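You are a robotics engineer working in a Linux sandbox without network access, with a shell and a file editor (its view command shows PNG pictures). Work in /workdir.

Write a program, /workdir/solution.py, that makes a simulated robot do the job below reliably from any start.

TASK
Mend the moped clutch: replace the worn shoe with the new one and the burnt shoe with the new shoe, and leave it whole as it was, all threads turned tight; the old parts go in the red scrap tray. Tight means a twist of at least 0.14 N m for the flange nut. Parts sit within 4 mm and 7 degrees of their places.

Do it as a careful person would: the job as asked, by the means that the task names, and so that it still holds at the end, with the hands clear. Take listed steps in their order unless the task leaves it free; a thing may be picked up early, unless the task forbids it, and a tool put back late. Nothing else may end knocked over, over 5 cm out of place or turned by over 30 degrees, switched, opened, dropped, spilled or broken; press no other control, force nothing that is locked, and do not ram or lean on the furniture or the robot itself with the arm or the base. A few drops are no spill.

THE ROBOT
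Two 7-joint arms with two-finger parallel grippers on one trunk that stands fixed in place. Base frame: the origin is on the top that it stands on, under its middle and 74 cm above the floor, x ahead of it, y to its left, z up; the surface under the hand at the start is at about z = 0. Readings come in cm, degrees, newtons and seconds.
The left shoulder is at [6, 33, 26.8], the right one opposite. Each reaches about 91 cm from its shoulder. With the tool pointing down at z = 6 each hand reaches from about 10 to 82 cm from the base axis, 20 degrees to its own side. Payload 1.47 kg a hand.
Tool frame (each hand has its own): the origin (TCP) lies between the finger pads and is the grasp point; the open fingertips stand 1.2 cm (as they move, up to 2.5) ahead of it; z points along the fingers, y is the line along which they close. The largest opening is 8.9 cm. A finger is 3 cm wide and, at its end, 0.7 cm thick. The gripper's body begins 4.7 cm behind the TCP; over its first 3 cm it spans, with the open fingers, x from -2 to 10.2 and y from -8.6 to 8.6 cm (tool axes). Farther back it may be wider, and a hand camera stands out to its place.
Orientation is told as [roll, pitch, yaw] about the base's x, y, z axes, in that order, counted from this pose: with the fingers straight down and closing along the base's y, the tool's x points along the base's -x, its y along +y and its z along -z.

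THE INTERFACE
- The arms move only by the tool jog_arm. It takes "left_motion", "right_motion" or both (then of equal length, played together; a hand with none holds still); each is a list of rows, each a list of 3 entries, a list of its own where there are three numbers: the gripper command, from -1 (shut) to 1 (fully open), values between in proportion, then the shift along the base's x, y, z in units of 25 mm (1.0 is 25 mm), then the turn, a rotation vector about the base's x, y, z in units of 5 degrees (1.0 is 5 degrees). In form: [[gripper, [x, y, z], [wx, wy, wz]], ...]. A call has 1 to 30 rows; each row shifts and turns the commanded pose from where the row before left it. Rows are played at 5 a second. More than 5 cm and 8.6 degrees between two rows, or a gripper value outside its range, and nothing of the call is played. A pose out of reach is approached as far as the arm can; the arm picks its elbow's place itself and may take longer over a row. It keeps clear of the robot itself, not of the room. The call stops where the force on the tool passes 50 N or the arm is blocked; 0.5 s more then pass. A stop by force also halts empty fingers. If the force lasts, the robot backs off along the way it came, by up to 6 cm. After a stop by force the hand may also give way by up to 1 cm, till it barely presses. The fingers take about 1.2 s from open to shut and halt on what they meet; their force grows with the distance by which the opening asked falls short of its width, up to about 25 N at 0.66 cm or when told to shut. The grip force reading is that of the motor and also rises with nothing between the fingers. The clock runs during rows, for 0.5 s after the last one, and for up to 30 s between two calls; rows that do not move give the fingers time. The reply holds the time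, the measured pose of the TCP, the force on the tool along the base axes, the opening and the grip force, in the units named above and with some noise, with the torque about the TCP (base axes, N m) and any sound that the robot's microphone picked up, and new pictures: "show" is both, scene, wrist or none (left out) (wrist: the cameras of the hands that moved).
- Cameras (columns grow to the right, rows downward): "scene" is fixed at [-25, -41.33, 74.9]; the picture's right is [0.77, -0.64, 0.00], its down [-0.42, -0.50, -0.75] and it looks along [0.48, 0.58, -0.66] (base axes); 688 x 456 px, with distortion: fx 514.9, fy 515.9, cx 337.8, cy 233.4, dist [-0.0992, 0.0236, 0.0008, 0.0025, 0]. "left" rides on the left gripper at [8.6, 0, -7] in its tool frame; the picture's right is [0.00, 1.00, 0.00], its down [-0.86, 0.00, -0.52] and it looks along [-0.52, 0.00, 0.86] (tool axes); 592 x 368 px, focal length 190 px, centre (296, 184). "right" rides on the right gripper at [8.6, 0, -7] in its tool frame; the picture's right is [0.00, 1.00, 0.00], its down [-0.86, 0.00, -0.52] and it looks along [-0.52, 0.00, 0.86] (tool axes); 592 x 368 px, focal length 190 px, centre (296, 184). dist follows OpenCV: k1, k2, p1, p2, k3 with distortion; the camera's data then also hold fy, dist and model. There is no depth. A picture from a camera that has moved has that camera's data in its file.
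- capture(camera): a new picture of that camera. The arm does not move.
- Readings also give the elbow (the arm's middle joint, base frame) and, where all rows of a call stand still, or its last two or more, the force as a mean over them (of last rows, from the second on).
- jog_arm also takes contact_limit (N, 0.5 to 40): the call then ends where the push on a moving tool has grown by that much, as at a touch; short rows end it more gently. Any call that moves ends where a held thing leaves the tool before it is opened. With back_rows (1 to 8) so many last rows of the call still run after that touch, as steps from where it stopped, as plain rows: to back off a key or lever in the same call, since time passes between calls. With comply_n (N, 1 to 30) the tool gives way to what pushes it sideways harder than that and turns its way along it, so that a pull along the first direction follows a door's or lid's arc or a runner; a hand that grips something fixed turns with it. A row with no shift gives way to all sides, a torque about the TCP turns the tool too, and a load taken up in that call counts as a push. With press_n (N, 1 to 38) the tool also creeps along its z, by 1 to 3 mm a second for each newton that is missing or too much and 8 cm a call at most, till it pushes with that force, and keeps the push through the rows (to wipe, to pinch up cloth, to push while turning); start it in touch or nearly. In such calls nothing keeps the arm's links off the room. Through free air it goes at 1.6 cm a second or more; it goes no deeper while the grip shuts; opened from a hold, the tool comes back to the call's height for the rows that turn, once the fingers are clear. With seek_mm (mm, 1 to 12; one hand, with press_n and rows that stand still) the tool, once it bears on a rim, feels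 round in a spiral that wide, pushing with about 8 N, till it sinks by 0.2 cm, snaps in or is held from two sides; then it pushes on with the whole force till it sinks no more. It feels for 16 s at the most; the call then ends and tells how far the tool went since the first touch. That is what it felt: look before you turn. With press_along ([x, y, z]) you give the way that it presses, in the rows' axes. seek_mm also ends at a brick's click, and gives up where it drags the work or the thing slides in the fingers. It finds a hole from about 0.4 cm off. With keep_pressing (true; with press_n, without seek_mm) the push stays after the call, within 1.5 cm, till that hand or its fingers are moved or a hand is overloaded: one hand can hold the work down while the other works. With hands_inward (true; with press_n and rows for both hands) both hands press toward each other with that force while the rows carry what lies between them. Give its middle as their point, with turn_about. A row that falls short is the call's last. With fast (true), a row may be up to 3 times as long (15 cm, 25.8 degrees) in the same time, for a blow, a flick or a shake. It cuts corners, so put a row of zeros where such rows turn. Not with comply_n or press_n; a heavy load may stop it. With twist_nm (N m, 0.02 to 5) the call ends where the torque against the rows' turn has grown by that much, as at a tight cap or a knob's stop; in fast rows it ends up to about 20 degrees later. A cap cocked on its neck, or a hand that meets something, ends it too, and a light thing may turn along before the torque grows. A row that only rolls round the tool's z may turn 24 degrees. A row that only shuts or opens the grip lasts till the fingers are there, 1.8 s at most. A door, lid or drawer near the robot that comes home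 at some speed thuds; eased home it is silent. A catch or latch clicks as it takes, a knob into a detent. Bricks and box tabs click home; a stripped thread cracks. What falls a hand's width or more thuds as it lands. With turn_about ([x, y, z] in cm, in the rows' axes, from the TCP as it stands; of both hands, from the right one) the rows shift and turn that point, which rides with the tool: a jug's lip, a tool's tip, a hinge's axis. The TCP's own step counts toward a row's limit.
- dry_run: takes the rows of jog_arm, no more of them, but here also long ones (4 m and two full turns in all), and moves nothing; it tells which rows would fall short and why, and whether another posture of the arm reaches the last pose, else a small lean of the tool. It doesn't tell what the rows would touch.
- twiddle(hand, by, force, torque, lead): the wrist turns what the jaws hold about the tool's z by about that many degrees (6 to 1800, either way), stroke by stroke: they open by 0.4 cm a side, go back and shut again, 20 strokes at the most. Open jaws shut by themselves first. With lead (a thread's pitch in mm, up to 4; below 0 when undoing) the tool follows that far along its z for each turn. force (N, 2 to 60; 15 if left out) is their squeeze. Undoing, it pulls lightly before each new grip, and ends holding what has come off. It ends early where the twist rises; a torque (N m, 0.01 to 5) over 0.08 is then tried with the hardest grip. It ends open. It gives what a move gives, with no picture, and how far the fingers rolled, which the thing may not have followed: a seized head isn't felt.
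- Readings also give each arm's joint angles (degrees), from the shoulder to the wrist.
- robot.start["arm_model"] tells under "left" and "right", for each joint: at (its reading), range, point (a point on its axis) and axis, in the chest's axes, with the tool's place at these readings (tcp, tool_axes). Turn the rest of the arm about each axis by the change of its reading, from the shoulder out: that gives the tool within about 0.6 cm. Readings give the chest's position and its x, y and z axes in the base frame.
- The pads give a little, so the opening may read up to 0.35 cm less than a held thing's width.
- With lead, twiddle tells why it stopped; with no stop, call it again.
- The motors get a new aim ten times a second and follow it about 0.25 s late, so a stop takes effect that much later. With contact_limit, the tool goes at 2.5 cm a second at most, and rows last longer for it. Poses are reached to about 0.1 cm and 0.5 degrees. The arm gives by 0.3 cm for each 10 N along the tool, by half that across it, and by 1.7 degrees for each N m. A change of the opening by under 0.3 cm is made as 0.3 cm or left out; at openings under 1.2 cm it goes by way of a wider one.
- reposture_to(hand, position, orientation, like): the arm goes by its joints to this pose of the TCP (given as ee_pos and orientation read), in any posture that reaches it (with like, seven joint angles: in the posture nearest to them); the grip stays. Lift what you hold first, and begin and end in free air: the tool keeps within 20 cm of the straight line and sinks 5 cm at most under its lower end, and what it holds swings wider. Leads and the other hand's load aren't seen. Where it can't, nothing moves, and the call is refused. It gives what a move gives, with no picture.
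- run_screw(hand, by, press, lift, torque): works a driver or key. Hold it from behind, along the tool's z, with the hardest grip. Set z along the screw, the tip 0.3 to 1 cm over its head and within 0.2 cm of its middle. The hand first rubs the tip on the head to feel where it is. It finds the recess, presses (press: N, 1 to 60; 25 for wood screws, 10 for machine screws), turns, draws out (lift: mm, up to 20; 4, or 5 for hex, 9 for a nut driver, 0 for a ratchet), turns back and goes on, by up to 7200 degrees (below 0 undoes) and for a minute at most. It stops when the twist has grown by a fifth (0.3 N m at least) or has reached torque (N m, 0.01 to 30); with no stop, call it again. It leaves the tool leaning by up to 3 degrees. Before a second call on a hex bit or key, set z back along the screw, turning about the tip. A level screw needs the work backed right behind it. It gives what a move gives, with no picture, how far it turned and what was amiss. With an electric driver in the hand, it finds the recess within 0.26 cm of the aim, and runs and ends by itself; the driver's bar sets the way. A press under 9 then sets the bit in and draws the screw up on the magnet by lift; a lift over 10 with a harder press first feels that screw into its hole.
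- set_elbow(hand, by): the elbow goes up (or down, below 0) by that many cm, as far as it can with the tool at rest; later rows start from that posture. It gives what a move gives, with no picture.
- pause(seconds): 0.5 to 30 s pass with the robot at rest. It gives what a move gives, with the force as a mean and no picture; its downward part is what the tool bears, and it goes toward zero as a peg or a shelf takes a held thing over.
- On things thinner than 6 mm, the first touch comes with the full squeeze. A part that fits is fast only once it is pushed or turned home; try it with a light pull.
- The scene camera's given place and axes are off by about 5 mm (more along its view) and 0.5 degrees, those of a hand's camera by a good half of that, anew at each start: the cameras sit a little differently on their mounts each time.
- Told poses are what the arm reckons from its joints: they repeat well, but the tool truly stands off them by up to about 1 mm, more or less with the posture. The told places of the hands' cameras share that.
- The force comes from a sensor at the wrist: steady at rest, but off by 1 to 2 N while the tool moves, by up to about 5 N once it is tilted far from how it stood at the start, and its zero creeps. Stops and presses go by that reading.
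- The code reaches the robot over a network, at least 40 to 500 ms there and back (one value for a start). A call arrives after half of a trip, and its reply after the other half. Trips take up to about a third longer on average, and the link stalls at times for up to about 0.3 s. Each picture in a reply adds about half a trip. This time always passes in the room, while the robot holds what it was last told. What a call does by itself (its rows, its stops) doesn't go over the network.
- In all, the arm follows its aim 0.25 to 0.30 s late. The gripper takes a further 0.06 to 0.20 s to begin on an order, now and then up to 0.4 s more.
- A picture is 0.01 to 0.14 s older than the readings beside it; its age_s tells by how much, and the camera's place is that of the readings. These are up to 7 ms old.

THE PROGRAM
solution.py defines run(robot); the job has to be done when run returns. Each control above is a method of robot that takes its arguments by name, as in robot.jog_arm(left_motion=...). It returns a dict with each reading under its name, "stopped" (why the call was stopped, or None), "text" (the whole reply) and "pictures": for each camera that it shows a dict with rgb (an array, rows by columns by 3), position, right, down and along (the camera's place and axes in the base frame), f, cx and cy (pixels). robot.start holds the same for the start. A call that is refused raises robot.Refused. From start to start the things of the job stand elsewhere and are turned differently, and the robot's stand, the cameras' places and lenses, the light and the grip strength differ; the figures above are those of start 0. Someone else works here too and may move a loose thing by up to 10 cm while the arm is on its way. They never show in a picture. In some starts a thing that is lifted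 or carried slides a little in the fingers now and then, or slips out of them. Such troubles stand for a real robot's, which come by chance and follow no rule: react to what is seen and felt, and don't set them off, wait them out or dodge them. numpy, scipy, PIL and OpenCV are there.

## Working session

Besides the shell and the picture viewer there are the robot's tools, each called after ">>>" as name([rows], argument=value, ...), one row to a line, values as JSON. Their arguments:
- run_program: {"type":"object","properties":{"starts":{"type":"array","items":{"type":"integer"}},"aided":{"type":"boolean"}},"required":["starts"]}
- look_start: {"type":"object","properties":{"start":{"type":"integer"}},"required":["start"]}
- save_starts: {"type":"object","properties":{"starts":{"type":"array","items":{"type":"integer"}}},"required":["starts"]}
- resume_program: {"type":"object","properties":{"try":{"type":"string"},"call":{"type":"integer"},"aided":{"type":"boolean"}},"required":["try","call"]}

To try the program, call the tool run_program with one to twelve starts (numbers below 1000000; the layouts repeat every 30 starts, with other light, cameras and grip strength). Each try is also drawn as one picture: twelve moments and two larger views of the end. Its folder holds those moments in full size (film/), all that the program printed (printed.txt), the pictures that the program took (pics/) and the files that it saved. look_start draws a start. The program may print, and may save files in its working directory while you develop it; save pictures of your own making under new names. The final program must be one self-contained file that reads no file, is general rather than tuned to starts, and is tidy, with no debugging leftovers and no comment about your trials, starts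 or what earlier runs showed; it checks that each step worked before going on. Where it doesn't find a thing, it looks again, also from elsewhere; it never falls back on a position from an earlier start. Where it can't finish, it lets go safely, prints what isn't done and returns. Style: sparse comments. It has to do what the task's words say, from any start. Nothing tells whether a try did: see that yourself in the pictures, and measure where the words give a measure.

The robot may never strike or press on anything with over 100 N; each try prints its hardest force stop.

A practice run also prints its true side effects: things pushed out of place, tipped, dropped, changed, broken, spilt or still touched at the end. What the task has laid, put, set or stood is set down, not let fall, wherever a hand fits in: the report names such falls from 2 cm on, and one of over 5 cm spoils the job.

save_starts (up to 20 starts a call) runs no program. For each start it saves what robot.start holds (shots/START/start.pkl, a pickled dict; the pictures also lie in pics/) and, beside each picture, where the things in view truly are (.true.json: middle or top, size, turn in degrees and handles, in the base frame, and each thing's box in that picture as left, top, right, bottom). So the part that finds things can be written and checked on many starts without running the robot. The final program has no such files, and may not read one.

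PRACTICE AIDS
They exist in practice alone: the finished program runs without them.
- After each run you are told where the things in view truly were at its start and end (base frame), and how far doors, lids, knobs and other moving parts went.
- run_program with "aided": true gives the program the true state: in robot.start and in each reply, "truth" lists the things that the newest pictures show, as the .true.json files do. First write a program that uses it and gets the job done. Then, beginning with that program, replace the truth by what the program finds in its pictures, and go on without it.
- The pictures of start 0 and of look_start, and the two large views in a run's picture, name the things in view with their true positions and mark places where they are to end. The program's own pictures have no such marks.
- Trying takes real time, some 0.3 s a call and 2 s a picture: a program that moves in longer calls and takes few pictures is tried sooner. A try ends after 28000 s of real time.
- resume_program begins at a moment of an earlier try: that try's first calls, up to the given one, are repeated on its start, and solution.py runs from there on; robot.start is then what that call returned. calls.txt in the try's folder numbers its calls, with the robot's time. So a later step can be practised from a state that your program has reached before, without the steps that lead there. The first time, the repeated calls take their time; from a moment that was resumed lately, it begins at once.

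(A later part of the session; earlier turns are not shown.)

```bash
cd /workdir && ls && wc -l src/*.py && cat final.sh mk3.sh && cat src/d_worker.py
```

```text
c1.py
cases.txt
devlib.py
dl.sh
e1.py
e10.py
e11.py
e12.py
e13.py
e14.py
e15.py
e16.py
e17.py
e18.py
e2.py
e3.py
e4.py
e5.py
e6.py
e7.py
e8.py
e9.py
ed.py
elib.py
elist.pkl
final.sh
g1.py
g2.py
g3.py
geo.py
k1.py
k2.py
k3.py
lib.py
lint.py
mk.sh
mk2.sh
mk3.sh
mont.py
o1.py
old
ortho.py
p1.py
p2.py
p3.py
p4.py
p5.py
pics
plib.py
runs
se.py
sh.sh
shoes_list.txt
shots
show.py
solution.py
src
start0
t1.py
t10.py
t11.py
t12.py
t13.py
t14.py
t15.py
t16.py
t17.py
t18.py
t19.py
t2.py
t20.py
t21.py
t22.py
t23.py
t24.py
t25.py
t26.py
t27.py
t28.py
t29.py
t3.py
t30.py
t31.py
t32.py
t33.py
t34.py
t35.py
t36.py
t37.py
t38.py
t39.py
t4.py
t40.py
t41.py
t42.py
t43.py
t44.py
t45.py
t46.py
t47.py
t48.py
t5.py
t6.py
t7.py
t8.py
t9.py
truth.py
v
x1.py
x2.py
x3.py
x4.py
x5.py
xdrill.py
xdrill2.py
xins.py
   328 src/a_arm.py
   476 src/b_vision.py
   158 src/c_bench.py
   553 src/d_worker.py
    99 src/dev.py
     8 src/dev0.py
   298 src/e_repair.py
    16 src/f_run.py
  1936 total
#!/bin/bash
cd /workdir; cat src/a_arm.py src/b_vision.py src/c_bench.py src/d_worker.py src/e_repair.py src/f_run.py | grep -v '^ *note(' > solution.py
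python -c "import ast;ast.parse(open('/workdir/solution.py').read())"; grep -n "note(\|fmt(" solution.py; wc -l solution.py
#!/bin/bash
# usage: mk3.sh last [run_folder state_number]
cd /workdir; cat src/a_arm.py src/b_vision.py src/c_bench.py src/d_worker.py src/e_repair.py src/dev.py > solution.py
echo "LAST = $1" >> solution.py
if [ -n "$2" ]; then f=runs/$2/state$(printf %02d $3).txt; echo "STATE = '$(tail -1 $f)'" >> solution.py; echo "resume $2 at call $(head -1 $f)"; else echo "STATE = None" >> solution.py; fi
python -c "import ast;ast.parse(open('/workdir/solution.py').read())"; python -m pyflakes solution.py 2>/dev/null
exit 0


# ---------------------------------------------------------------- handling

BENCH = (-8, 56, -40, 50)
AHEAD = pose(z=-3.2)
LOOKOUTS = [tool(26, 18, 30, 0, 31), tool(24, -6, 30, 0, 31), tool(36, -10, 29, 180), tool(36, 12, 29, 180),
            tool(33, 34, 29, 180), tool(28, 22, 29, 90), tool(16, 10, 29, 130), tool(28, -16, 29, 90)]
LEANS = [DOWN @ spin([roll, pitch, 0]) for roll in range(-52, 53, 13) for pitch in range(-65, 66, 5)]


class Worker:
    """Looks for parts and moves them with the left arm."""

    def __init__(self, robot):
        self.robot = robot
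        self.arm = Arm(robot, 'left')
        self.camera_error = EYE
        self.parts, self.chance = [], np.random.default_rng(0)
        self.floor = self.plate = self.tray = self.held_by = None

    @property
    def load(self):
        return next((part for part in self.parts if part.holder is self.arm), None)

    def solids(self, but=()):
        return [solid for part in self.parts if part not in but and part.holder not in but for solid in part.solids]

    def look(self):
        picture = self.robot.capture(camera='left')['pictures']['left']
        return View(picture, self.camera_error, self.arm.pose, self.arm.width)

    # ---- getting about

    def glide(self, goal, end=None):
        arm, leaning = self.arm, tilt_of(goal @ DOWN) > 35
        self.floor.update(self.solids(but=[arm]))
        with suppress(FellShort):
            for path in Route(arm, self.floor, self.load, goal).paths():
                low = max(T[2, 3] for T in path) < max(30, goal[2, 3], arm.z) + 2
                awkward = leaning and max(map(arm.strain, path)) > max(arm.strain(arm.aim), 20) + 10
                if low and not awkward and arm.reaches(path + ([] if end is None else line(goal, end))):
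                    note('   path', len(path), ' '.join('%.0f' % T[2, 3] for T in path) if self.load else '')
                    (arm.lean_along if leaning else arm.follow)(path)
                    note('   at', fmt(arm.pose), arm.reading('joint angles').round())
                    return True
        return False

    def rise(self, z):
        """Goes up to z at least; after the first few cm the tool also turns straight down."""
        arm = self.arm
        clear, top = raised(arm.aim, np.clip(z - arm.z, 0, 3)), at_height(level(arm.aim), max(arm.z, z)) @ DOWN
        with suppress(FellShort):
            arm.follow(line(arm.aim, clear) + line(clear, top))

    def straighten(self):
        """Brings the elbow upright again, at the nearest place that is easy for the arm."""
        arm = self.arm
        self.floor.update(self.solids(but=[arm]))
        easy = arm.over(arm.aim, arm.z, np.clip(arm.roll(arm.aim), -130, 130), 24)
        lift = self.floor.lift(easy[None], Route(arm, self.floor, self.load, easy).points, np.array([9]), 3.3)[0]
        easy = raised(easy, max(lift + 2, 0))
        with suppress(FellShort):
            if arm.swivel < 120 and self.glide(easy):
                return arm.reposture(easy, 35)
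        self.rise(28)
        arm.reposture(arm.over(self.plate.pose, 30))

    def travel(self, goal, end=None):
        """Goes to goal over everything in the way; False if goal, or end after it, is out of reach."""
        if self.arm.swivel < (65 if self.load else 40) and self.glide(goal, end):
            return True
        if self.arm.swivel < 15:
            return False
        self.straighten()
        return self.glide(goal, end)

    def must_travel(self, goal):
        if not self.travel(goal):
            raise Mishap('there is no way to a place that the hand has to get to')

    def overviews(self):
        """Pictures of the whole bench from above."""
        arm = self.arm
        self.rise(30)
        if not self.load:
            arm.opening = OPEN
        arm.reposture(LOOKOUTS[0])
        for lookout in LOOKOUTS:
            path = arm.sweep(lookout, 4.5)
            if arm.reaches(path):
                arm.follow(path)
                yield self.look()

    # ---- finding things

    def sightings(self, shape, views, area=BENCH, height=0., cell=.3):
        """Distinct poses at which the views show a shape, the surest first."""
        found = []
        for view in views:
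            for score, T in spot(shape, view, area, height, cell):
                hiding = [apply(T, solid) for solid in shape.solids + shape.covers]
                fit = Fit([(shape, EYE)], [view], T, (.5, .5, 0, 0, 0, 6), hiding, (4, 3, 2, 1.5))
                if fit.good:
                    found.append((score * fit.share ** 2, fit.pose))
        ranked = [T for _, T in sorted(found, key=lambda sighting: -sighting[0])]
        return [T for k, T in enumerate(ranked) if all(apart(T, other) > shape.spacing / 2 for other in ranked[:k])]

    def refit(self, part, views, spread, reaches=(6, 4, 2.5, 1.5)):
        """Corrects the pose of a part that is about where it is thought to be."""
        fit = Fit([(part.shape, EYE)], views, part.pose, spread, self.solids(), reaches)
        note('refit', part.name, fit, part.pose)
        if fit.good:
            part.place(fit.pose, part.holder)
        return fit.good

    def sight_clutch(self):
        """Takes a picture and sets the clutch where it is for the arm's present posture."""
        view = self.look()
        self.refit(self.plate, [view], (.1, .1, .07, 0, 0, .1))
        return view

    def sight_load(self, view):
        """Finds how the held part sits in the fingers."""
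        part, pinch = self.load, self.arm.pose @ pose(z=1.7)
        shape, held = part.shape, inv(pinch) @ part.pose

        def fitted(offset):
            solids = [apply(pinch @ offset, solid) for solid in shape.solids]
            return Fit([(shape, offset)], [view], pinch, shape.play, solids, (10, 7, 4, 2.5, 1.5)), offset

        fit, offset = fitted(held)
        if not fit.good:
            slides = map(nudge, itertools.product((0, .6, -.6), [0], (0, .5, 1.1), [0], (0, 10, -10), [0]))
            fit, offset = max((fitted(slide @ held @ turn) for slide in slides for turn in shape.turns),
                              key=lambda option: option[0].good * option[0].share * option[0].count)
        note('held', part.name, fit, pinch, fmt(inv(held) @ offset))
        if fit.good:
            part.place(fit.pose @ offset, self.arm)
        return fit.good

    def recognise(self, part, view, reach):
        """Looks in one picture for a loose part within reach of where it was."""
        shape, was = part.shape, part.pose
        if self.refit(part, [view], (.4, .4, .03, 0, 0, 4)):
            return True
        x, y = was[:2, 3]
        twins = [other.pose for other in self.parts if other.shape is shape and other is not part]
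        area = (max(x - reach, BENCH[0]), min(x + reach, BENCH[1]), max(y - reach, BENCH[2]), min(y + reach, BENCH[3]))
        for T in self.sightings(shape, [view], area):
            if all(apart(T, twin) > shape.spacing / 2 for twin in twins):
                part.lay(T, was)
                note('   moved', part.name, fmt(was), fmt(part.pose))
                return True
        return False

    def search(self, part):
        if not any(self.recognise(part, view, 99) for view in self.overviews()):
            raise Mishap(f'the {part.name} is not to be seen')

    def circle(self, T, height, rolls, back=0.):
        """Pictures of a place from several sides; if too few can be had, also from nearer to the shoulder."""
        arm, views = self.arm, []
        self.floor.update(self.solids(but=[arm]))
        for centre in (T, pose(*polar(-7, arm.bearing(T)[1])) @ T):
            if len(views) < len(rolls) / 2:
                stations = [arm.over(centre, height, roll, 23) @ pose(x=back) for roll in rolls]
                free = [station for station in stations if self.floor.room(apply(station, hand_points(OPEN))) > 0]
                views += [self.look() for station in free if self.travel(station)]
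        return views

    def evidence(self, part, view):
        """For each of the part's hues, how much each pixel speaks for that hue of the part being there."""
        others = [other for other in self.parts if other is not part]
        known, unknown = view.cover(self.solids(but=[part]) + ROBOT), self.floor.unknown(view)
        ends = view.cover([apply(self.tray.pose, end) for end in TRAY.ends]) & ~view.fingers
        bare, images = ~known & ~unknown, []
        for hue in part.shape.hues:
            alike = view.cover([s for other in others if hue in other.shape.hues for s in other.solids] + ROBOT, 2)
            has = cv2.morphologyEx(view.colours[hue], cv2.MORPH_CLOSE, np.ones((4, 4), np.uint8))
            has = np.maximum(has, .8 * bare * (1 - view.colours['mat']))
            sure = np.where(alike | unknown, .05, 1)
            if hue in PLATE.hues:
                above = [s for other in others if other is not self.plate for s in other.solids]
                plate = view.cover([apply(self.plate.pose, oblong(4.9, 6.7, .8))], 0) & ~view.cover(above)
                tops = view.cover([solid[solid[:, 2] > solid[:, 2].max() - .1] for solid in above], -1)
                has, sure = np.where(plate, has * view.unlike(plate), has), np.where(plate | tops, 1, sure)
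            if hue in ('plain', 'brass') and ends.any():
                sure = np.where(ends, sure * view.darker(ends), sure)
            images.append(np.where(view.fingers, 0, has * sure - (1 - has) * np.where(bare, 1, .5)).astype(np.float32))
        return images

    def rested(self, shape, T):
        """A pose near T at which a shape lies still on the bare mat, or T where it leans on something."""
        up = max(shape.rests, key=lambda up: up @ T[2, :3])
        turn = np.degrees(np.cross(T[:3, :3] @ up, [0, 0, 1]))
        middle, body = apply(T, shape.middle), apply(T, shape.points)
        level_pose = pose(*middle) @ spin(turn) @ pose(*-middle) @ T
        level_pose = raised(level_pose, -apply(level_pose, shape.points)[:, 2].min())
        moved = abs(apply(level_pose, shape.points) - body)[:, 2].max()
        return level_pose if moved < (.35 if self.floor.under(body, 1).any() else .8) else T

    def examine(self, part, views, reach):
        """Finds how a fallen part lies within reach of where it is thought to be, and how sure that is."""
        shape = part.shape
        self.floor.update(self.solids(but=[part]))
        evidence, found = [self.evidence(part, view) for view in views], []
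        for tilt in (0, 90, 180):
            guess, score = match_outline(shape, views, evidence, part.pose, reach, self.floor, tilt)
            for T in (self.rested(shape, guess @ alike) for alike in shape.lookalikes):
                fit = Fit([(shape, EYE)], views, T, (.3, .3, .3, 5, 5, 5), self.solids(but=[part]), (4, 3, 2, 1.5))
                T = self.rested(shape, fit.pose) if fit.good else T
                doubts = (fit.share < .6 and abs(T[2, 2]) > .9) + sum(T[2, :3] @ was[2, :3] > .7 for was in part.missed_at)
                found.append((score + .5 * max(fit.share - .55, 0) * fit.good - .08 * doubts, score, T))
        _, score, T = max(found, key=lambda option: option[0])
        return T, score

    def unhidden(self, part, views):
        """The views in which nothing stands before a part, or all of them if those are too few."""
        self.floor.update(self.solids(but=[part]))
        middle = apply(part.pose, part.shape.middle)
        clear = [view for view in views if self.floor.room(np.linspace(middle, view.camera[:3, 3], 30)[2:]) >= 0]
        return clear if len(clear) > 1 else views

    def catch_up(self, part, views):
        """Finds the large loose parts again, which may have been moved, so that they are not taken for the part."""
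        for other in self.parts:
            if other.upright and other.shape in (SHOE, BELL) and other.shape is not part.shape:
                any(self.recognise(other, view, 10) for view in views)

    def locate(self, part):
        """Finds a part that may have fallen anywhere: near where it was, about the clutch, or on the whole bench."""
        was, sides, found = at_height(level(part.pose), 0), (130, 45, -45, -130), []
        self.rise(19)
        self.arm.opening = OPEN
        for centre, pictures, reach in ((was, partial(self.circle, was, 19, sides), 22),
                                        (self.plate.pose, partial(self.circle, self.plate.pose, 17, sides, 4), 10),
                                        (was, self.overviews, 45)):
            part.place(centre)
            views = list(pictures())
            self.catch_up(part, views)
            T, score = self.examine(part, views, reach) if len(views) > 1 else (was, 0)
            part.place(T)
            if score > 0 and (not part.upright or part.shape in (NUT, SPRING) or score < .3):
                body = apply(T, part.shape.points)
                views = self.circle(pose(*body.mean(0)), max(body[:, 2].max() + 7, 13), range(-130, 131, 52), 3)
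                T, score = self.examine(part, self.unhidden(part, views), 3) if len(views) > 2 else (T, score / 2)
            found.append((score, T))
            if score > .3:
                break
< truncated lines 387-430 >
...alse

    @cached_property
    def leans(self):
        """The leans of the tool that the arm can take over the mat."""
        places = [pose(*self.arm.shoulder + polar(32, -45)[:2], 4, yaw) for yaw in range(0, 360, 15)]
        return np.array([lean for lean in LEANS if min(self.arm.strain(T @ lean) for T in places) < 11])

    def righted(self, shape, grip, hand, most=66):
        """The pose on the mat, about the origin, that is nearest to upright with the tool leaning by less than most."""
        if tilt_of(grip @ DOWN) < min(most, 30) and apply(grip, hand)[:, 2].min() > -.2:
            return EYE
        poses = self.leans @ inv(grip)
        bottom = (poses[:, 2, :3] @ shape.points.T).min(1) + poses[:, 2, 3]
        gap = np.maximum(bottom - (self.leans[:, 2, :3] @ hand.T).min(1), 0)
        lean = np.degrees(np.arccos(np.clip(-self.leans[:, 2, 2], -1, 1)))
        slope = np.maximum(abs(poses[:, 2, 0]), abs(self.leans[:, 2, 1]))
        tilt = np.arccos(np.clip(poses[:, 2, 2], -1, 1))
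        unfit = np.sum([gap > np.where(tilt < .7, *shape.falls), lean > most, slope > shape.slope], 0)
        if shape.rolls:
            from_rest = np.arccos(np.clip(poses[:, 2, :3] @ shape.rests.T, -1, 1))
            tilt = np.arccos(shape.rests[from_rest.argmin(1), 2].clip(-1, 1)) + 2.4 * from_rest.min(1)
        k = np.argmin(tilt + .1 * gap + 9 * unfit)
        return pose(*-apply(poses[k], shape.points).mean(0)[:2], gap[k] - bottom[k]) @ poses[k]

    def odd_grips(self, part):
        """Grips for a part that lies anyhow, those that let it be turned upright being the cheaper."""
        (skin, normals), T = part.shape.skin, part.pose
        middle, skin = skin.mean(0), skin[normals[:, 2] > -.9]
        on_pad = [*itertools.product((1.1, .7, .4), (0, .7, -.7)), (.3, 1.22), (.3, -1.22)]
        for (point, axis, width), side, lean, (depth, off) in itertools.product(
                part.shape.pinches, (1, -1), (0, 15, -15, 28, -28, 45, -45), on_pad):
            x, y, z = side * T[:3, :3] @ axis
            if abs(z) < .65:
                opening = max(width + 1.4, 2.2)
                hand = tool(*apply(T, point), np.degrees(np.arctan2(-x, y))) @ spin([np.degrees(np.arcsin(-z)), 0, 0])
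                hand = hand @ spin([0, lean, 0]) @ pose(x=off, z=depth - fingertip(width))
                along, across, ahead = apply(inv(hand) @ T, skin).T
                struck = (abs(along) < 1.6) & (ahead < fingertip(width)) & (abs(abs(across) - opening / 2 - 1) < 1.2)
                if not struck.any() and ahead.min() > -4 and self.floor.room(apply(hand, hand_points(width))) >= 0:
                    grip = Grip(inv(T) @ hand, width, opening)
                    tilt = tilt_of(self.righted(part.shape, grip.pose, grip.hand))
                    grip.cost = (.2 * abs(lean) + 35 * abs(z) - 12 * depth + 4 * abs(off) + 2 * norm(middle - point)
                                 + .3 * tilt + 12 * (tilt > 39) + 12 * (tilt > 105) + 35 * (tilt > max(39, tilt_of(T) - 40)))
                    yield grip

    def drag(self, part):
        """Moves a part that leaves no room for the fingers into the open, from behind or else by pressing on it."""
        skin, tip, strokes = apply(part.pose, part.shape.skin[0][:400]), fingertip(0), {}
        top = skin[np.argmax(skin[:, 2] - .5 * norm(skin[:, :2] - skin.mean(0)[:2], axis=1))]
        fingers = np.vstack([finger_points(0, side) for side in (1, -1)])
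        for way in ring(1, n=12):
            cost = 30 * self.floor.crowding(skin, 3.5 * way) + self.chance.uniform(0, 20)
            for back, yaw, lean in itertools.product((0, 1.3, 2, 3, 4), range(0, 360, 30), (0, 15, -15, 30, -30)):
                hand = tool(*top - back * way - [0, 0, .6 * (back > 0)], yaw, lean) @ pose(1.3 * np.sign(lean), 0, -tip)
                along, across, ahead = apply(inv(hand), skin).T
                struck = (abs(along) < 1.6) & (ahead < tip) & (abs(across) < .8 + .7 * np.minimum(tip - ahead, 2))
                in_line = (abs(np.cross(way, skin - top)[:, 2]) < .7) & (skin[:, 2] > top[2] - .5)
                if not back or ((top - skin[in_line]) @ way > back - 2.5).any() and not struck.any():
                    shift = (3.5 + (back > 0)) * way
                    crowding = self.floor.crowding(apply(hand, fingers), shift)
                    touch = Grip(inv(part.pose) @ hand, 0, 0, cost + 60 * crowding + .5 * abs(lean) + 30 * (back == 0))
                    strokes[touch] = shift, back == 0
        arm, touch = self.arm, self.approach(part, strokes, 5)
        if not touch:
            raise Mishap(f'the {part.name} is out of reach')
        goal, (shift, pressing) = part.pose @ touch.pose, strokes[touch]
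        arm.follow(line(arm.aim, raised(goal, 1.5), .8), contact_limit=4)
        arm.lower(raised(goal, -.8 * pressing), 2)
        options = dict(press_n=3, press_along=[0, 0, -1]) if pressing else dict(contact_limit=8)
        arm.play(line(arm.aim, pose(*shift) @ arm.aim, .25), **options)
        note('dragged', part.name, shift, pressing, fmt(goal), fmt(arm.pose), arm.reply['stopped'])
        arm.go(raised(arm.aim, 3), .6)

    def make_room(self, part):
        """Takes away a loose part that is in the way of the fingers, or else moves the part itself."""
        body = apply(part.pose, part.shape.points)
        for other in self.parts:
            if other is not part and other.upright and other.shape.grips:
                if cdist(body, apply(other.pose, other.shape.points)).min() < 2.5:
                    grip = self.approach(other, other.shape.grips, 6.5)
                    if grip and self.refit(other, [self.look()], (.4, .4, .03, 0, 0, 4)) and self.grasp(other, grip):
                        self.draw(other)
                        return self.park(other)
        self.drag(part)

    def pick(self, part):
        """Picks a loose part up, if possible with its own grip."""
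        for _ in range(10):
            grip, was = part.upright and self.approach(part, part.shape.grips, 6.5), part.pose
            if grip and self.recognise(part, self.look(), 13):
                shift, rotation = difference(was @ grip.pose, part.pose @ grip.pose)
                if norm(shift) < 1.2 and norm(rotation) < 10 and self.grasp(part, grip):
                    return
                if len(part.missed_at) < 2:
                    continue
            elif grip:
                part.missed_at.append(was)
            else:
                self.floor.update(self.solids(but=[part]))
                grip = self.approach(part, list(self.odd_grips(part)), 5)
                if not grip:
                    self.make_room(part)
                elif self.grasp(part, grip):
                    return self.draw(part)
            self.locate(part)
        raise Mishap(f'the {part.name} could not be picked up')

    def reach_for(self, part, grips, rise):
        """Hovers over a part on the clutch and takes a close look."""
        part.grip = self.approach(part, grips, rise)
        if not part.grip:
            raise Mishap(f'the {part.name} is out of reach')
        self.refit(part, [self.sight_clutch()], (.1, .1, .03, 0, 0, 2), (3, 2, 1.5))

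    def draw(self, part):
        """Lifts the held part straight off what it lies on."""
        rise = part.shape.rise + .5 if apart(part.pose, self.plate.pose) < 6 else 2
        if self.arm.follow(line(self.arm.aim, raised(self.arm.aim, rise), .35), contact_limit=20):
            self.release(part, part.pose)
            raise Mishap(f'the {part.name} is stuck')

    def lift_off(self, part):
        for _ in range(3):
            self.reach_for(part, part.shape.grips[:part.shape.seated_grips], 6)
            if self.grasp(part, part.grip):
                return self.draw(part)
        raise Mishap(f'the {part.name} could not be gripped')

    def fetch(self, part):
        """Gets the part in hand from wherever it is."""
        if part.holder is self.plate:
            self.lift_off(part)
        elif part is not self.load:
            self.pick(part)

    def release(self, part, T, holder=None):
        part.place(T, holder)
        self.arm.grip(self.held_by.opening)
        with suppress(FellShort):
            self.arm.follow(line(self.arm.aim, raised(self.arm.aim @ pose(z=-2.5), .5), .6))

    def let_go(self):
        """After a slip: lowers what may still hang in the fingers, and finds the part."""
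        arm, part = self.arm, self.load
        part.place(part.pose)
        width = arm.grip(0)
        if width > .15:
            arm.lower(at_height(arm.aim, 3), 3, .4)
            arm.grip(min(width + 1.5, OPEN))
        self.locate(part)

    def set_down(self, part, place, tries):
        """Lowers the held part till it stands; False if it meets something too early. Later tries allow for a slide."""
        arm, hover = self.arm, self.arm.aim
        goal = place @ inv(part.offset)
        if arm.follow(line(arm.aim, raised(goal, min(1.2 + .7 * tries, 3.2)), .4), contact_limit=4):
            arm.go(hover)
            return False
        if tilt_of(place) < 3:
            arm.lower(raised(goal, -.8), 2.5, .18)
        else:  # the force reading wanders while the tool leans far
            arm.lower(raised(goal, -.1), 7, .18)
        note('set down', part.name, arm.z - goal[2, 3], fmt(part.pose), fmt(arm.pose))
        self.release(part, pose(*part.pose[:2, 3] - place[:2, 3]) @ place)
        return True

    def carry(self, part, *rankings):
        """Carries the held part over the first place in the rankings that is in reach, and returns that place."""
        for places in rankings:
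            within = (T for T in places if self.arm.strain(T @ inv(part.offset)) < 12)
            for place in itertools.islice(within, 16):
                goal = place @ inv(part.offset)
                if self.travel(raised(goal, 3.5), goal):
                    return place
        raise Mishap(f'there is no place for the {part.name}')

    def places(self, part, rest):
        """Places on free mat for the held part to rest at, the best first, with room for the hand to take it again."""
        arm, floor, hand, upright, ranked = self.arm, self.floor, rest @ inv(part.offset), tilt_of(rest) < 3, []
        own = part.grip or part.shape.grips[0]
        points = np.vstack([apply(rest, part.shape.points), apply(hand, self.held_by.hand),
                            part.shape.points, apply(own.pose, hand_points(own.opening))]) + [0, 0, .05]
        for x, y in itertools.product(range(10, 52, 2), range(-36, 44, 2)):
            reach, from_other_arm = arm.bearing(pose(x, y))[0], arm.bearing(pose(x, -y))[0]
            if 23 < reach < 66 and from_other_arm > 22 and floor.room(np.array([[x, y, 0.]])) == 4:
                cost = .3 * apart(pose(x, y), self.plate.pose)
                if not upright:
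                    cramped = (floor.under(ring(10.5, centre=(x, y, 0)), 2) > 7).mean()
                    cost = 60 * cramped + .3 * abs(reach - 42) + 3 * max(30 - from_other_arm, 0) + self.chance.uniform(0, 8)
                for turn in range(-180, 180, 30 if upright else 15):
                    T = pose(x, y, 0, yaw_of(arm.pose) - yaw_of(hand) + turn)
                    room = floor.room(apply(T, points))
                    if room > 0:
                        ranked.append((cost + 30 / room + (abs(turn) / 90 if upright else self.chance.uniform(0, 4)), T))
        for _, T in sorted(ranked, key=lambda option: option[0]):
            if not upright or arm.strain(T @ own.pose) < 4:
                yield T @ rest

    def park(self, part):
        """Sets the held part down on free mat, as near to upright as may be."""
        rests = [self.righted(part.shape, inv(part.offset), self.held_by.hand, most) for most in (66, 61, 56, 50, 15)]
        taken = []
        for tries in range(4):
            self.floor.update(self.solids(but=[self.arm]) + taken)
            place = self.carry(part, *(self.places(part, rest) for rest in rests))
            if self.set_down(part, place, tries):
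                if self.held_by not in part.shape.grips:
                    self.locate(part)
                elif not part.upright:
                    part.place(at_height(level(part.pose), 0))
                return
            taken += [apply(place, prism(ring(6), 0, 3))]
        raise Mishap(f'the {part.name} could not be set down')

    def insert(self, part, seat):
        """Lowers the held part onto its seat on the clutch; True if it has gone home."""
        arm, shape = self.arm, part.shape
        self.must_travel(raised(self.plate.pose @ seat @ inv(part.offset), shape.rise + 1.2))
        for tries, miss in enumerate([np.zeros(3)] * 2 + list(ring(.13, n=4))):
            if not self.sight_load(self.sight_clutch()):
                break
            goal, spiral = pose(*miss) @ self.plate.pose @ seat @ inv(part.offset), shape.spirals[tries > 0]
            arm.settle(raised(goal, shape.rise))
            note('insert', part.name, fmt(goal), fmt(arm.pose))
            arm.lower(raised(goal, -.25), shape.push, .15 if shape.rise < 3 else .25)
            note('   down', arm.z - goal[2, 3], fmt(arm.pose), arm.reading('wrist_force'), arm.reading('moment'))
            if spiral and arm.z > goal[2, 3] + shape.home / 2:
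                arm.play([arm.aim] * 2, press_n=shape.push, press_along=[0, 0, -1], seek_mm=spiral)
                note('   sought', arm.z - goal[2, 3], fmt(arm.pose), arm.reply['stopped'])
            if arm.z < goal[2, 3] + shape.home:
                return True
            arm.follow(line(arm.aim, raised(goal, shape.rise + .4), .5))
        return False

    def bring_home(self, part, seat):
        """Ends with the part held on its seat; if the grip is of no use, it is set down and gripped anew."""
        for _ in range(8):
            self.fetch(part)
            if self.held_by is part.grip and self.insert(part, seat):
                return
            self.park(part)
        raise Mishap(f'the {part.name} does not go into its place')

    def sits(self, part, seat, turn=5.):
        """Checks from two sides that a part lies on its seat, and notes where it is."""
        views = self.circle(self.plate.pose, 16, (45, -45))
        if not views:
            raise Mishap('the clutch is not to be seen')
        self.refit(self.plate, views, (.1, .1, .07, 0, 0, .1))
        seen = self.refit(part, views, (.15, .15, .3, 4, 4, 3))
        error = inv(seat) @ part.offset
        note('sits', part.name, fmt(error))
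        if not seen or error[2, 3] > .4 or tilt_of(error) > 5 + 7 * (part.shape is SPRING):
            self.locate(part)
            return False
        part.offset = at_height(level(part.offset), seat[2, 3])
        self.refit(part, views, (.1, .1, .03, 0, 0, 2), (3, 2, 1.5))
        note('     ', part.name, fmt(inv(seat) @ part.offset))
        return apart(seat, part.offset) < .3 and abs(wrap(yaw_of(part.offset) - yaw_of(seat))) < turn
```

```bash
cd /workdir && cat src/e_repair.py src/f_run.py
```

```text
# ---------------------------------------------------------------- the repair

BELL_SEAT, NUT_SEAT = pose(z=3.56), pose(z=8.6)
SHOE_SEATS = [pose(z=3.5, yaw=yaw) for yaw in (-90, 90)]
SPRING_SEATS = [pose(yaw=yaw) @ pose(y=2.728, z=5.34) for yaw in (-5, 175)]
SWING = 45.
THREAD, PITCH, TORQUE = .85, 1.25, .22


def swung(angle):
    """A shoe's move as it swings out about its pin."""
    return pose(*PIVOT, -angle) @ pose(*-PIVOT)


class Repair(Worker):
    def add(self, name, shape, offset, holder=None):
        self.parts.append(Part(name, shape, offset, holder))
        return self.parts[-1]

    def survey(self):
        right = Arm(self.robot, 'right')
        right.go(at_height(right.aim, 36))
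        right.reposture(tool(38, -38, 36, 180))
        self.views = []
        for view in self.overviews():
            self.views.append(view)
            if len(self.views) >= 5:
                plates, trays, shoes = (self.sightings(shape, self.views, cell=.4) for shape in (PLATE, TRAY, SHOE))
                if plates and trays and len(shoes) > 1:
                    break
        else:
            raise Mishap('the clutch, the tray and two new shoes are not all to be seen')
        self.plate = self.add('clutch', PLATE, pose(*plates[0][:3, 3], wrap(yaw_of(plates[0]), 180)))
        self.tray = self.add('scrap tray', TRAY, trays[0])
        self.new = [self.add('new shoe', SHOE, T) for T in shoes[:2]]
        self.old = [self.add('old shoe', OLD_SHOE, seat, self.plate) for seat in SHOE_SEATS]
        self.springs = [self.add('spring', SPRING, seat, self.plate) for seat in SPRING_SEATS]
        self.bell = self.add('bell', BELL, BELL_SEAT, self.plate)
        self.nut = self.add('nut', NUT, NUT_SEAT, self.plate)
        self.add('carrier', CARRIER, EYE, self.plate)
        self.floor = Floor(self.views, self.solids())

    def calibrate(self):
        """Finds how the hand camera sits on its mount from four sides of the clutch."""
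        views = self.circle(self.plate.pose, 17, (135, 45, -45, -135))
        members = [(PLATE, EYE), (BELL, BELL_SEAT), (NUT, NUT_SEAT)]

        def fitted(start):
            self.plate.place(start)
            return Fit(members, views, start, (1, 1, 0, 0, 0, 3), self.solids(), (10, 8, 6, 4, 2.5, 1.5, 1.5), (.3,) * 6)

        if len(views) < 3:
            raise Mishap('the clutch cannot be looked at from all sides')
        starts = [pose(x, y) @ self.plate.pose for x, y in itertools.product(np.linspace(-1.6, 1.6, 5), repeat=2)]
        fit = fitted(max(map(fitted, starts), key=lambda option: option.count).pose)
        if not fit.good:
            raise Mishap('the clutch does not look as it should')
        note('calibrated', len(views), fit, self.plate.pose, fit.mount[:3, 3], difference(EYE, fit.mount)[1])
        self.camera_error = fit.mount
        self.plate.place(fit.pose)
        for view in self.views:
            view.camera = view.camera @ fit.mount
        for part in [self.tray] + self.new:
            self.refit(part, self.views, (.5, .5, 0, 0, 0, 3))

    def undo_nut(self):
        """Unscrews the nut two turns at a time, each from the far side of the wrist's range."""
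        arm, nut = self.arm, self.nut
        self.reach_for(nut, sorted(NUT.grips, key=lambda grip: abs(arm.roll(nut.pose @ grip.pose) + 90))[:1], 3.5)
        start = nut.pose @ nut.grip.pose
        arm.settle(raised(start, 2))
        arm.lower(start)
        for turns in range(2, 20, 2):
            stopped = arm.call('twiddle', hand=arm.hand, by=-720, force=30, lead=-PITCH)
            note('twiddle', stopped, fmt(arm.pose), arm.width, arm.reading('joint angles').round())
            if 'come off' in stopped:
                arm.opening, arm.held_width, self.held_by = 0, arm.width, nut.grip
                nut.holder, nut.offset = arm, inv(nut.grip.pose)
                return self.draw(nut)
            arm.follow(arm.sweep(raised(start, min(turns * PITCH / 10, THREAD)), 1))
        raise Mishap('the nut does not come off')

    def put_aside(self, part):
        if part is self.nut and part.holder is self.plate:
            self.undo_nut()
        for _ in range(8):
            if part.upright:
                return
            self.fetch(part)
            self.park(part)
        raise Mishap(f'the {part.name} does not come to lie upright')

    def tell_shoes_apart(self):
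        """Puts the worn shoe first: the burnt one is the darker."""
        self.must_travel(self.arm.over(self.plate.pose, 17))
        view = self.sight_clutch()
        faces = {shoe: apply(shoe.pose, SHOE.face)[None] for shoe in self.old}
        self.old.sort(key=lambda shoe: -np.median(view.sample(view.light, faces[shoe])))
        note('shades', [float(np.median(view.sample(view.light, faces[shoe]))) for shoe in self.old], fmt(self.old[0].pose))
        self.old[0].name, self.old[1].name = 'worn shoe', 'burnt shoe'

    def sight_swing(self, shoe):
        """Takes a picture and finds how far a shoe is swung out; False if that is not to be seen."""
        views, spread, was = [self.sight_clutch()], (.1, .1, .1, 2, 2, 3), shoe.offset
        for offset in [was] + [shoe.seat @ swung(angle) for angle in range(0, 60, 5)]:
            shoe.offset = offset
            if self.refit(shoe, views, spread):
                return True
        shoe.offset = was
        return False

    def swing(self, shoe, end, slack=0.):
        """Swings a shoe about its pin to an angle, lifting it a little by its free post."""
        arm = self.arm

        def pinch(angle, side, lift=0.):
            return self.plate.pose @ shoe.seat @ swung(angle) @ tool(*POSTS[1, :2], 4.55 + lift, side)

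        def angle():
            return wrap(yaw_of(shoe.seat) - yaw_of(shoe.offset))

        sides = sorted((156.25, -23.75), key=lambda side: max(arm.strain(pinch(a, side)) for a in (0, SWING)))
        for _ in range(5):
            arm.opening, expected = 2., angle()
            side = next((side for side in sides if self.travel(pinch(expected, side, 4.5), pinch(end, side))), None)
            if side is None:
                raise Mishap(f'the {shoe.name} is out of reach')
            seen, start = self.sight_swing(shoe), angle()
            if seen and abs(start - end) < slack:
                return
            if abs(start - expected) > 8:
                continue
            arm.settle(pinch(start, side, 1.4), .08)
            arm.lower(pinch(start, side))
            done = .25 < arm.grip(0) < .7
            if done:
                path = [pinch(a, side, .3) for a in np.linspace(start, end, 2 + int(abs(end - start) / 3.5))]
                done = not arm.follow(line(arm.aim, path[0], .15) + path, contact_limit=12) and arm.width > .25
                if done:
                    arm.settle(pinch(end, side, .3), limit=4)
                    arm.lower(pinch(end, side, .08), 5)
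                shoe.offset = shoe.seat @ swung(end + wrap(yaw_of(pinch(end, side)) - yaw_of(arm.pose)))
            note('swung', done, start, arm.width, fmt(arm.pose), fmt(pinch(end, side)), arm.reading('wrist_force'))
            arm.grip(2.)
            arm.follow(line(arm.aim, raised(arm.aim, 2), .6))
            if done:
                return
            if not seen:
                return self.locate(shoe)
        raise Mishap(f'the {shoe.name} does not swing on its pin')

    def scrap(self, shoe):
        """Lays the held shoe in the tray, as far back as it goes, and sees how it lies."""
        grip, hand, taken = inv(shoe.offset), self.held_by.hand, []
        rest = self.righted(shoe.shape, grip, hand, 30 if tilt_of(grip @ DOWN) < 30 else 1)
        rest = pose(*-apply(rest, shoe.shape.points).mean(0)[:2]) @ rest
        points = np.vstack([shoe.shape.points, apply(grip, hand)])
        for tries in range(5):
            self.floor.update(self.solids(but=[self.arm]) + taken)
            ranked = []
            for x, y, yaw in itertools.product(np.arange(-6, 6.1, .5), (-2, -1, 0, 1, 2), range(0, 360, 15)):
                T = self.tray.pose @ pose(x, y, .4, yaw) @ rest
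                room = self.floor.room(apply(T, points))
                if room > 0:
                    ranked.append((6 / min(room, 1) - apply(T, shoe.shape.points)[:, 0].min(), T))
            place = self.carry(shoe, (T for _, T in sorted(ranked, key=lambda option: option[0])))
            was, view = self.tray.pose, self.look()
            if self.held_by in SHOE.grips:
                self.sight_load(view)
            if not self.refit(self.tray, [view], (.4, .4, 0, 0, 0, 3), (14, 9, 6, 4, 2.5, 1.5)):
                self.search(self.tray)
            elif self.set_down(shoe, self.tray.pose @ inv(was) @ place, tries):
                views = [self.look()] + self.circle(pose(*apply(shoe.pose, shoe.shape.middle)), 14, (45, -45), 2)
                if not self.refit(shoe, views, (.4, .4, .1, 2, 2, 4)):
                    self.locate(shoe)
                return
            else:
                taken.append(prism(ring(2, centre=apply(place, shoe.shape.middle)), 0, 3))
        raise Mishap(f'the {shoe.name} could not be laid in the tray')

    def in_tray(self, shoe):
        body = apply(inv(self.tray.pose) @ shoe.pose, shoe.shape.points)
        return not shoe.holder and (abs(body[:, :2]) < [9.6, 7.6]).all()

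    def remove_shoe(self, shoe):
        if shoe.holder is self.plate:
            self.swing(shoe, SWING, 4)
        for tries in range(5):
            try:
                self.fetch(shoe)
            except Mishap:
                if not self.in_tray(shoe):
                    raise
            else:
                on_edge = abs(shoe.pose[2, 2]) < .7
                (self.park if on_edge and tries < 2 else self.scrap)(shoe)
            if self.in_tray(shoe):
                return shoe.place(shoe.pose, self.tray)
        raise Mishap(f'the {shoe.name} does not lie in the tray')

    def fit_shoe(self, k):
        shoe = self.new[k]
        shoe.seat, shoe.grip = self.old[k].seat, self.old[k].grip
        for _ in range(4):
            if shoe.holder is not self.plate:
                self.bring_home(shoe, shoe.seat @ swung(SWING))
                self.release(shoe, shoe.pose, self.plate)
            self.swing(shoe, 0)
            if shoe.holder is self.plate and self.sits(shoe, shoe.seat, 1.3):
                return
        raise Mishap('a new shoe does not sit right')

    def refit_part(self, part, seat):
        for _ in range(4):
            self.bring_home(part, seat)
            self.release(part, self.plate.pose @ seat, self.plate)
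            if self.sits(part, seat):
                return
        raise Mishap(f'the {part.name} does not sit right')

    def fit_spring(self, k):
        spring = self.springs[k]
        posts = np.vstack([apply(shoe.offset, POSTS) for shoe in self.new])
        ends = np.array([posts[norm(posts - eye, axis=1).argmin()] for eye in apply(spring.seat, SPRING.eyes)])
        x, y, _ = ends[0] - ends[1]
        note('span', np.hypot(x, y))
        self.refit_part(spring, pose(*ends.mean(0)[:2], spring.seat[2, 3], np.degrees(np.arctan2(y, x))))

    def tighten_nut(self):
        """Screws the nut down from the start of its thread; True if it has come to be tight on the bell."""
        arm, nut, start = self.arm, self.nut, self.arm.aim
        arm.held_width = 0
        for _ in range(8):
            stopped = arm.call('twiddle', hand=arm.hand, by=720, force=30, lead=PITCH, torque=TORQUE)
            note('twiddle', stopped, fmt(arm.pose), arm.width, arm.reading('joint angles').round())
            arm.opening, gap = nut.grip.opening, arm.z - (self.plate.pose @ nut.seat @ inv(nut.offset))[2, 3]
            if stopped or gap < -.3:
                break
            arm.follow(arm.sweep(at_height(start, arm.z), 1))
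        note('gap', gap)
        self.release(nut, at_height(level(nut.pose), nut.seat[2, 3] + max(gap, 0)), self.plate)
        return 'torque asked for' in stopped and gap < .3

    def fit_nut(self):
        arm, nut = self.arm, self.nut
        starts = [raised(nut.seat, THREAD) @ pose(yaw=yaw) for yaw in range(0, 360, 60)]
        for _ in range(3):
            if nut.holder is self.plate:
                self.undo_nut()
            self.bring_home(nut, min(starts, key=lambda T: abs(arm.roll(self.plate.pose @ T @ nut.grip.pose) - 90)))
            if self.tighten_nut():
                return
        raise Mishap('the nut is not tight')

    def steps(self):
        yield 'finding the parts', self.survey
        yield 'measuring the clutch', self.calibrate
        for part in [self.nut, self.bell] + self.springs:
            yield f'taking the {part.name} off', partial(self.put_aside, part)
        yield 'telling the old shoes apart', self.tell_shoes_apart
        for k, old in enumerate(self.old):
            yield f'scrapping the {old.name}', partial(self.remove_shoe, old)
            yield f'fitting a new shoe for the {old.name}', partial(self.fit_shoe, k)
        for k in (0, 1):
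            yield 'hooking a spring on', partial(self.fit_spring, k)
        yield 'putting the bell on', partial(self.refit_part, self.bell, BELL_SEAT)
        yield 'tightening the nut', self.fit_nut

    def persist(self, step):
        """Does a step; goes on with it after a slip, and tries once more after another mishap."""
        slips, retries = 6, 1
        while True:
            try:
                return step()
            except Dropped:
                note('DROPPED', self.load.name, fmt(self.load.pose), self.arm.width)
                slips -= 1
                self.let_go()
                if not slips:
                    raise
            except Mishap:
                note('MISHAP', repr(__import__('sys').exc_info()[1]))
                retries -= 1
                if retries < 0 or not self.floor:
                    raise
                self.rise(16)

    def withdraw(self):
        """Puts down what is still in the hand and takes the hand clear."""
        if self.load:
            with suppress(Mishap, self.robot.Refused):
                self.park(self.load)
        if self.load:
            self.arm.lower(at_height(self.arm.aim, 2.6), 3, .4)
            self.release(self.load, self.load.pose)
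        self.rise(24)


def run(robot):
    repair = Repair(robot)
    steps = repair.steps()
    for name, step in steps:
        try:
            repair.persist(step)
        except (Mishap, robot.Refused) as reason:
            rest = [later for later, _ in steps] if repair.floor else ['the whole repair']
            print(f'Stopped because {reason}. Not done: {"; ".join([name] + rest)}.')
            break
    else:
        print('The clutch has both new shoes, its nut is tight, and the old shoes are in the tray.')
    with suppress(Mishap, robot.Refused):
        repair.withdraw()
```

```bash
cd /workdir && sed -n 205,275p src/d_worker.py; cat t46.py
```

```text
        shape = part.shape
        self.floor.update(self.solids(but=[part]))
        evidence, found = [self.evidence(part, view) for view in views], []
        for tilt in (0, 90, 180):
            guess, score = match_outline(shape, views, evidence, part.pose, reach, self.floor, tilt)
            for T in (self.rested(shape, guess @ alike) for alike in shape.lookalikes):
                fit = Fit([(shape, EYE)], views, T, (.3, .3, .3, 5, 5, 5), self.solids(but=[part]), (4, 3, 2, 1.5))
                T = self.rested(shape, fit.pose) if fit.good else T
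                doubts = (fit.share < .6 and abs(T[2, 2]) > .9) + sum(T[2, :3] @ was[2, :3] > .7 for was in part.missed_at)
                found.append((score + .5 * max(fit.share - .55, 0) * fit.good - .08 * doubts, score, T))
        _, score, T = max(found, key=lambda option: option[0])
        return T, score

    def unhidden(self, part, views):
        """The views in which nothing stands before a part, or all of them if those are too few."""
        self.floor.update(self.solids(but=[part]))
        middle = apply(part.pose, part.shape.middle)
        clear = [view for view in views if self.floor.room(np.linspace(middle, view.camera[:3, 3], 30)[2:]) >= 0]
        return clear if len(clear) > 1 else views

    def catch_up(self, part, views):
        """Finds the large loose parts again, which may have been moved, so that they are not taken for the part."""
        for other in self.parts:
            if other.upright and other.shape in (SHOE, BELL) and other.shape is not part.shape:
                any(self.recognise(other, view, 10) for view in views)

    def locate(self, part):
        """Finds a part that may have fallen anywhere: near where it was, about the clutch, or on the whole bench."""
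        was, sides, found = at_height(level(part.pose), 0), (130, 45, -45, -130), []
        self.rise(19)
        self.arm.opening = OPEN
        for centre, pictures, reach in ((was, partial(self.circle, was, 19, sides), 22),
                                        (self.plate.pose, partial(self.circle, self.plate.pose, 17, sides, 4), 10),
                                        (was, self.overviews, 45)):
            part.place(centre)
            views = list(pictures())
            self.catch_up(part, views)
            T, score = self.examine(part, views, reach) if len(views) > 1 else (was, 0)
            part.place(T)
            if score > 0 and (not part.upright or part.shape in (NUT, SPRING) or score < .3):
                body = apply(T, part.shape.points)
                views = self.circle(pose(*body.mean(0)), max(body[:, 2].max() + 7, 13), range(-130, 131, 52), 3)
                T, score = self.examine(part, self.unhidden(part, views), 3) if len(views) > 2 else (T, score / 2)
            found.append((score, T))
            if score > .3:
                break
        score, T = max(found, key=lambda option: option[0])
        part.place(T if score > .1 else was)
        if score <= .1:
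            raise Mishap(f'the {part.name} is not to be seen')
        if part.upright:
            part.lay(T, was)

    # ---- picking up and putting down

    def approach(self, part, grips, rise):
        """Brings the hand to rise before the best of the grips that can be had, and returns that grip, if any."""
        arm, options = self.arm, []
        self.floor.update(self.solids(but=[part, part.holder or part]))
        for grip in grips:
            T = part.pose @ grip.pose
            room = self.floor.room(apply(T, grip.hand))
            if room >= 0 and arm.strain(T) < 50:
                options.append((grip.cost + arm.strain(T) + 20 * (grip is not part.grip) + 14 / (room + .25), grip))
        for _, grip in sorted(options, key=lambda option: option[0])[:30]:
            T, arm.opening = part.pose @ grip.pose, grip.opening
            if self.travel(raised(T @ AHEAD, rise - 3.2), T):
                note('approach', part.name, _, len(options), grip.width, fmt(T))
                return grip
        return None

import glob,json,sys,numpy as np
for d in sorted(sum((glob.glob(f'/workdir/runs/{r}_start*') for r in sys.argv[1:]),[])):
    fs=sorted(glob.glob(d+'/pics/*_left.json'))[1:]
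    calls=[l.split() for l in open(d+'/calls.txt')]
    caps=[i for i,c in enumerate(calls) if c[3]=='capture']
    z=np.array([json.load(open(f))['position'][2] for f in fs]); hit=abs(z-26)<.35
    for k in np.flatnonzero(hit&~np.r_[False,hit[:-1]]):
        print(d[-8:],fs[k].split('/')[-1][:3],' '.join(f'{c[3][:3]}@{float(c[1]):.0f}' for c in calls[caps[k-1]:caps[k]+1]))
```

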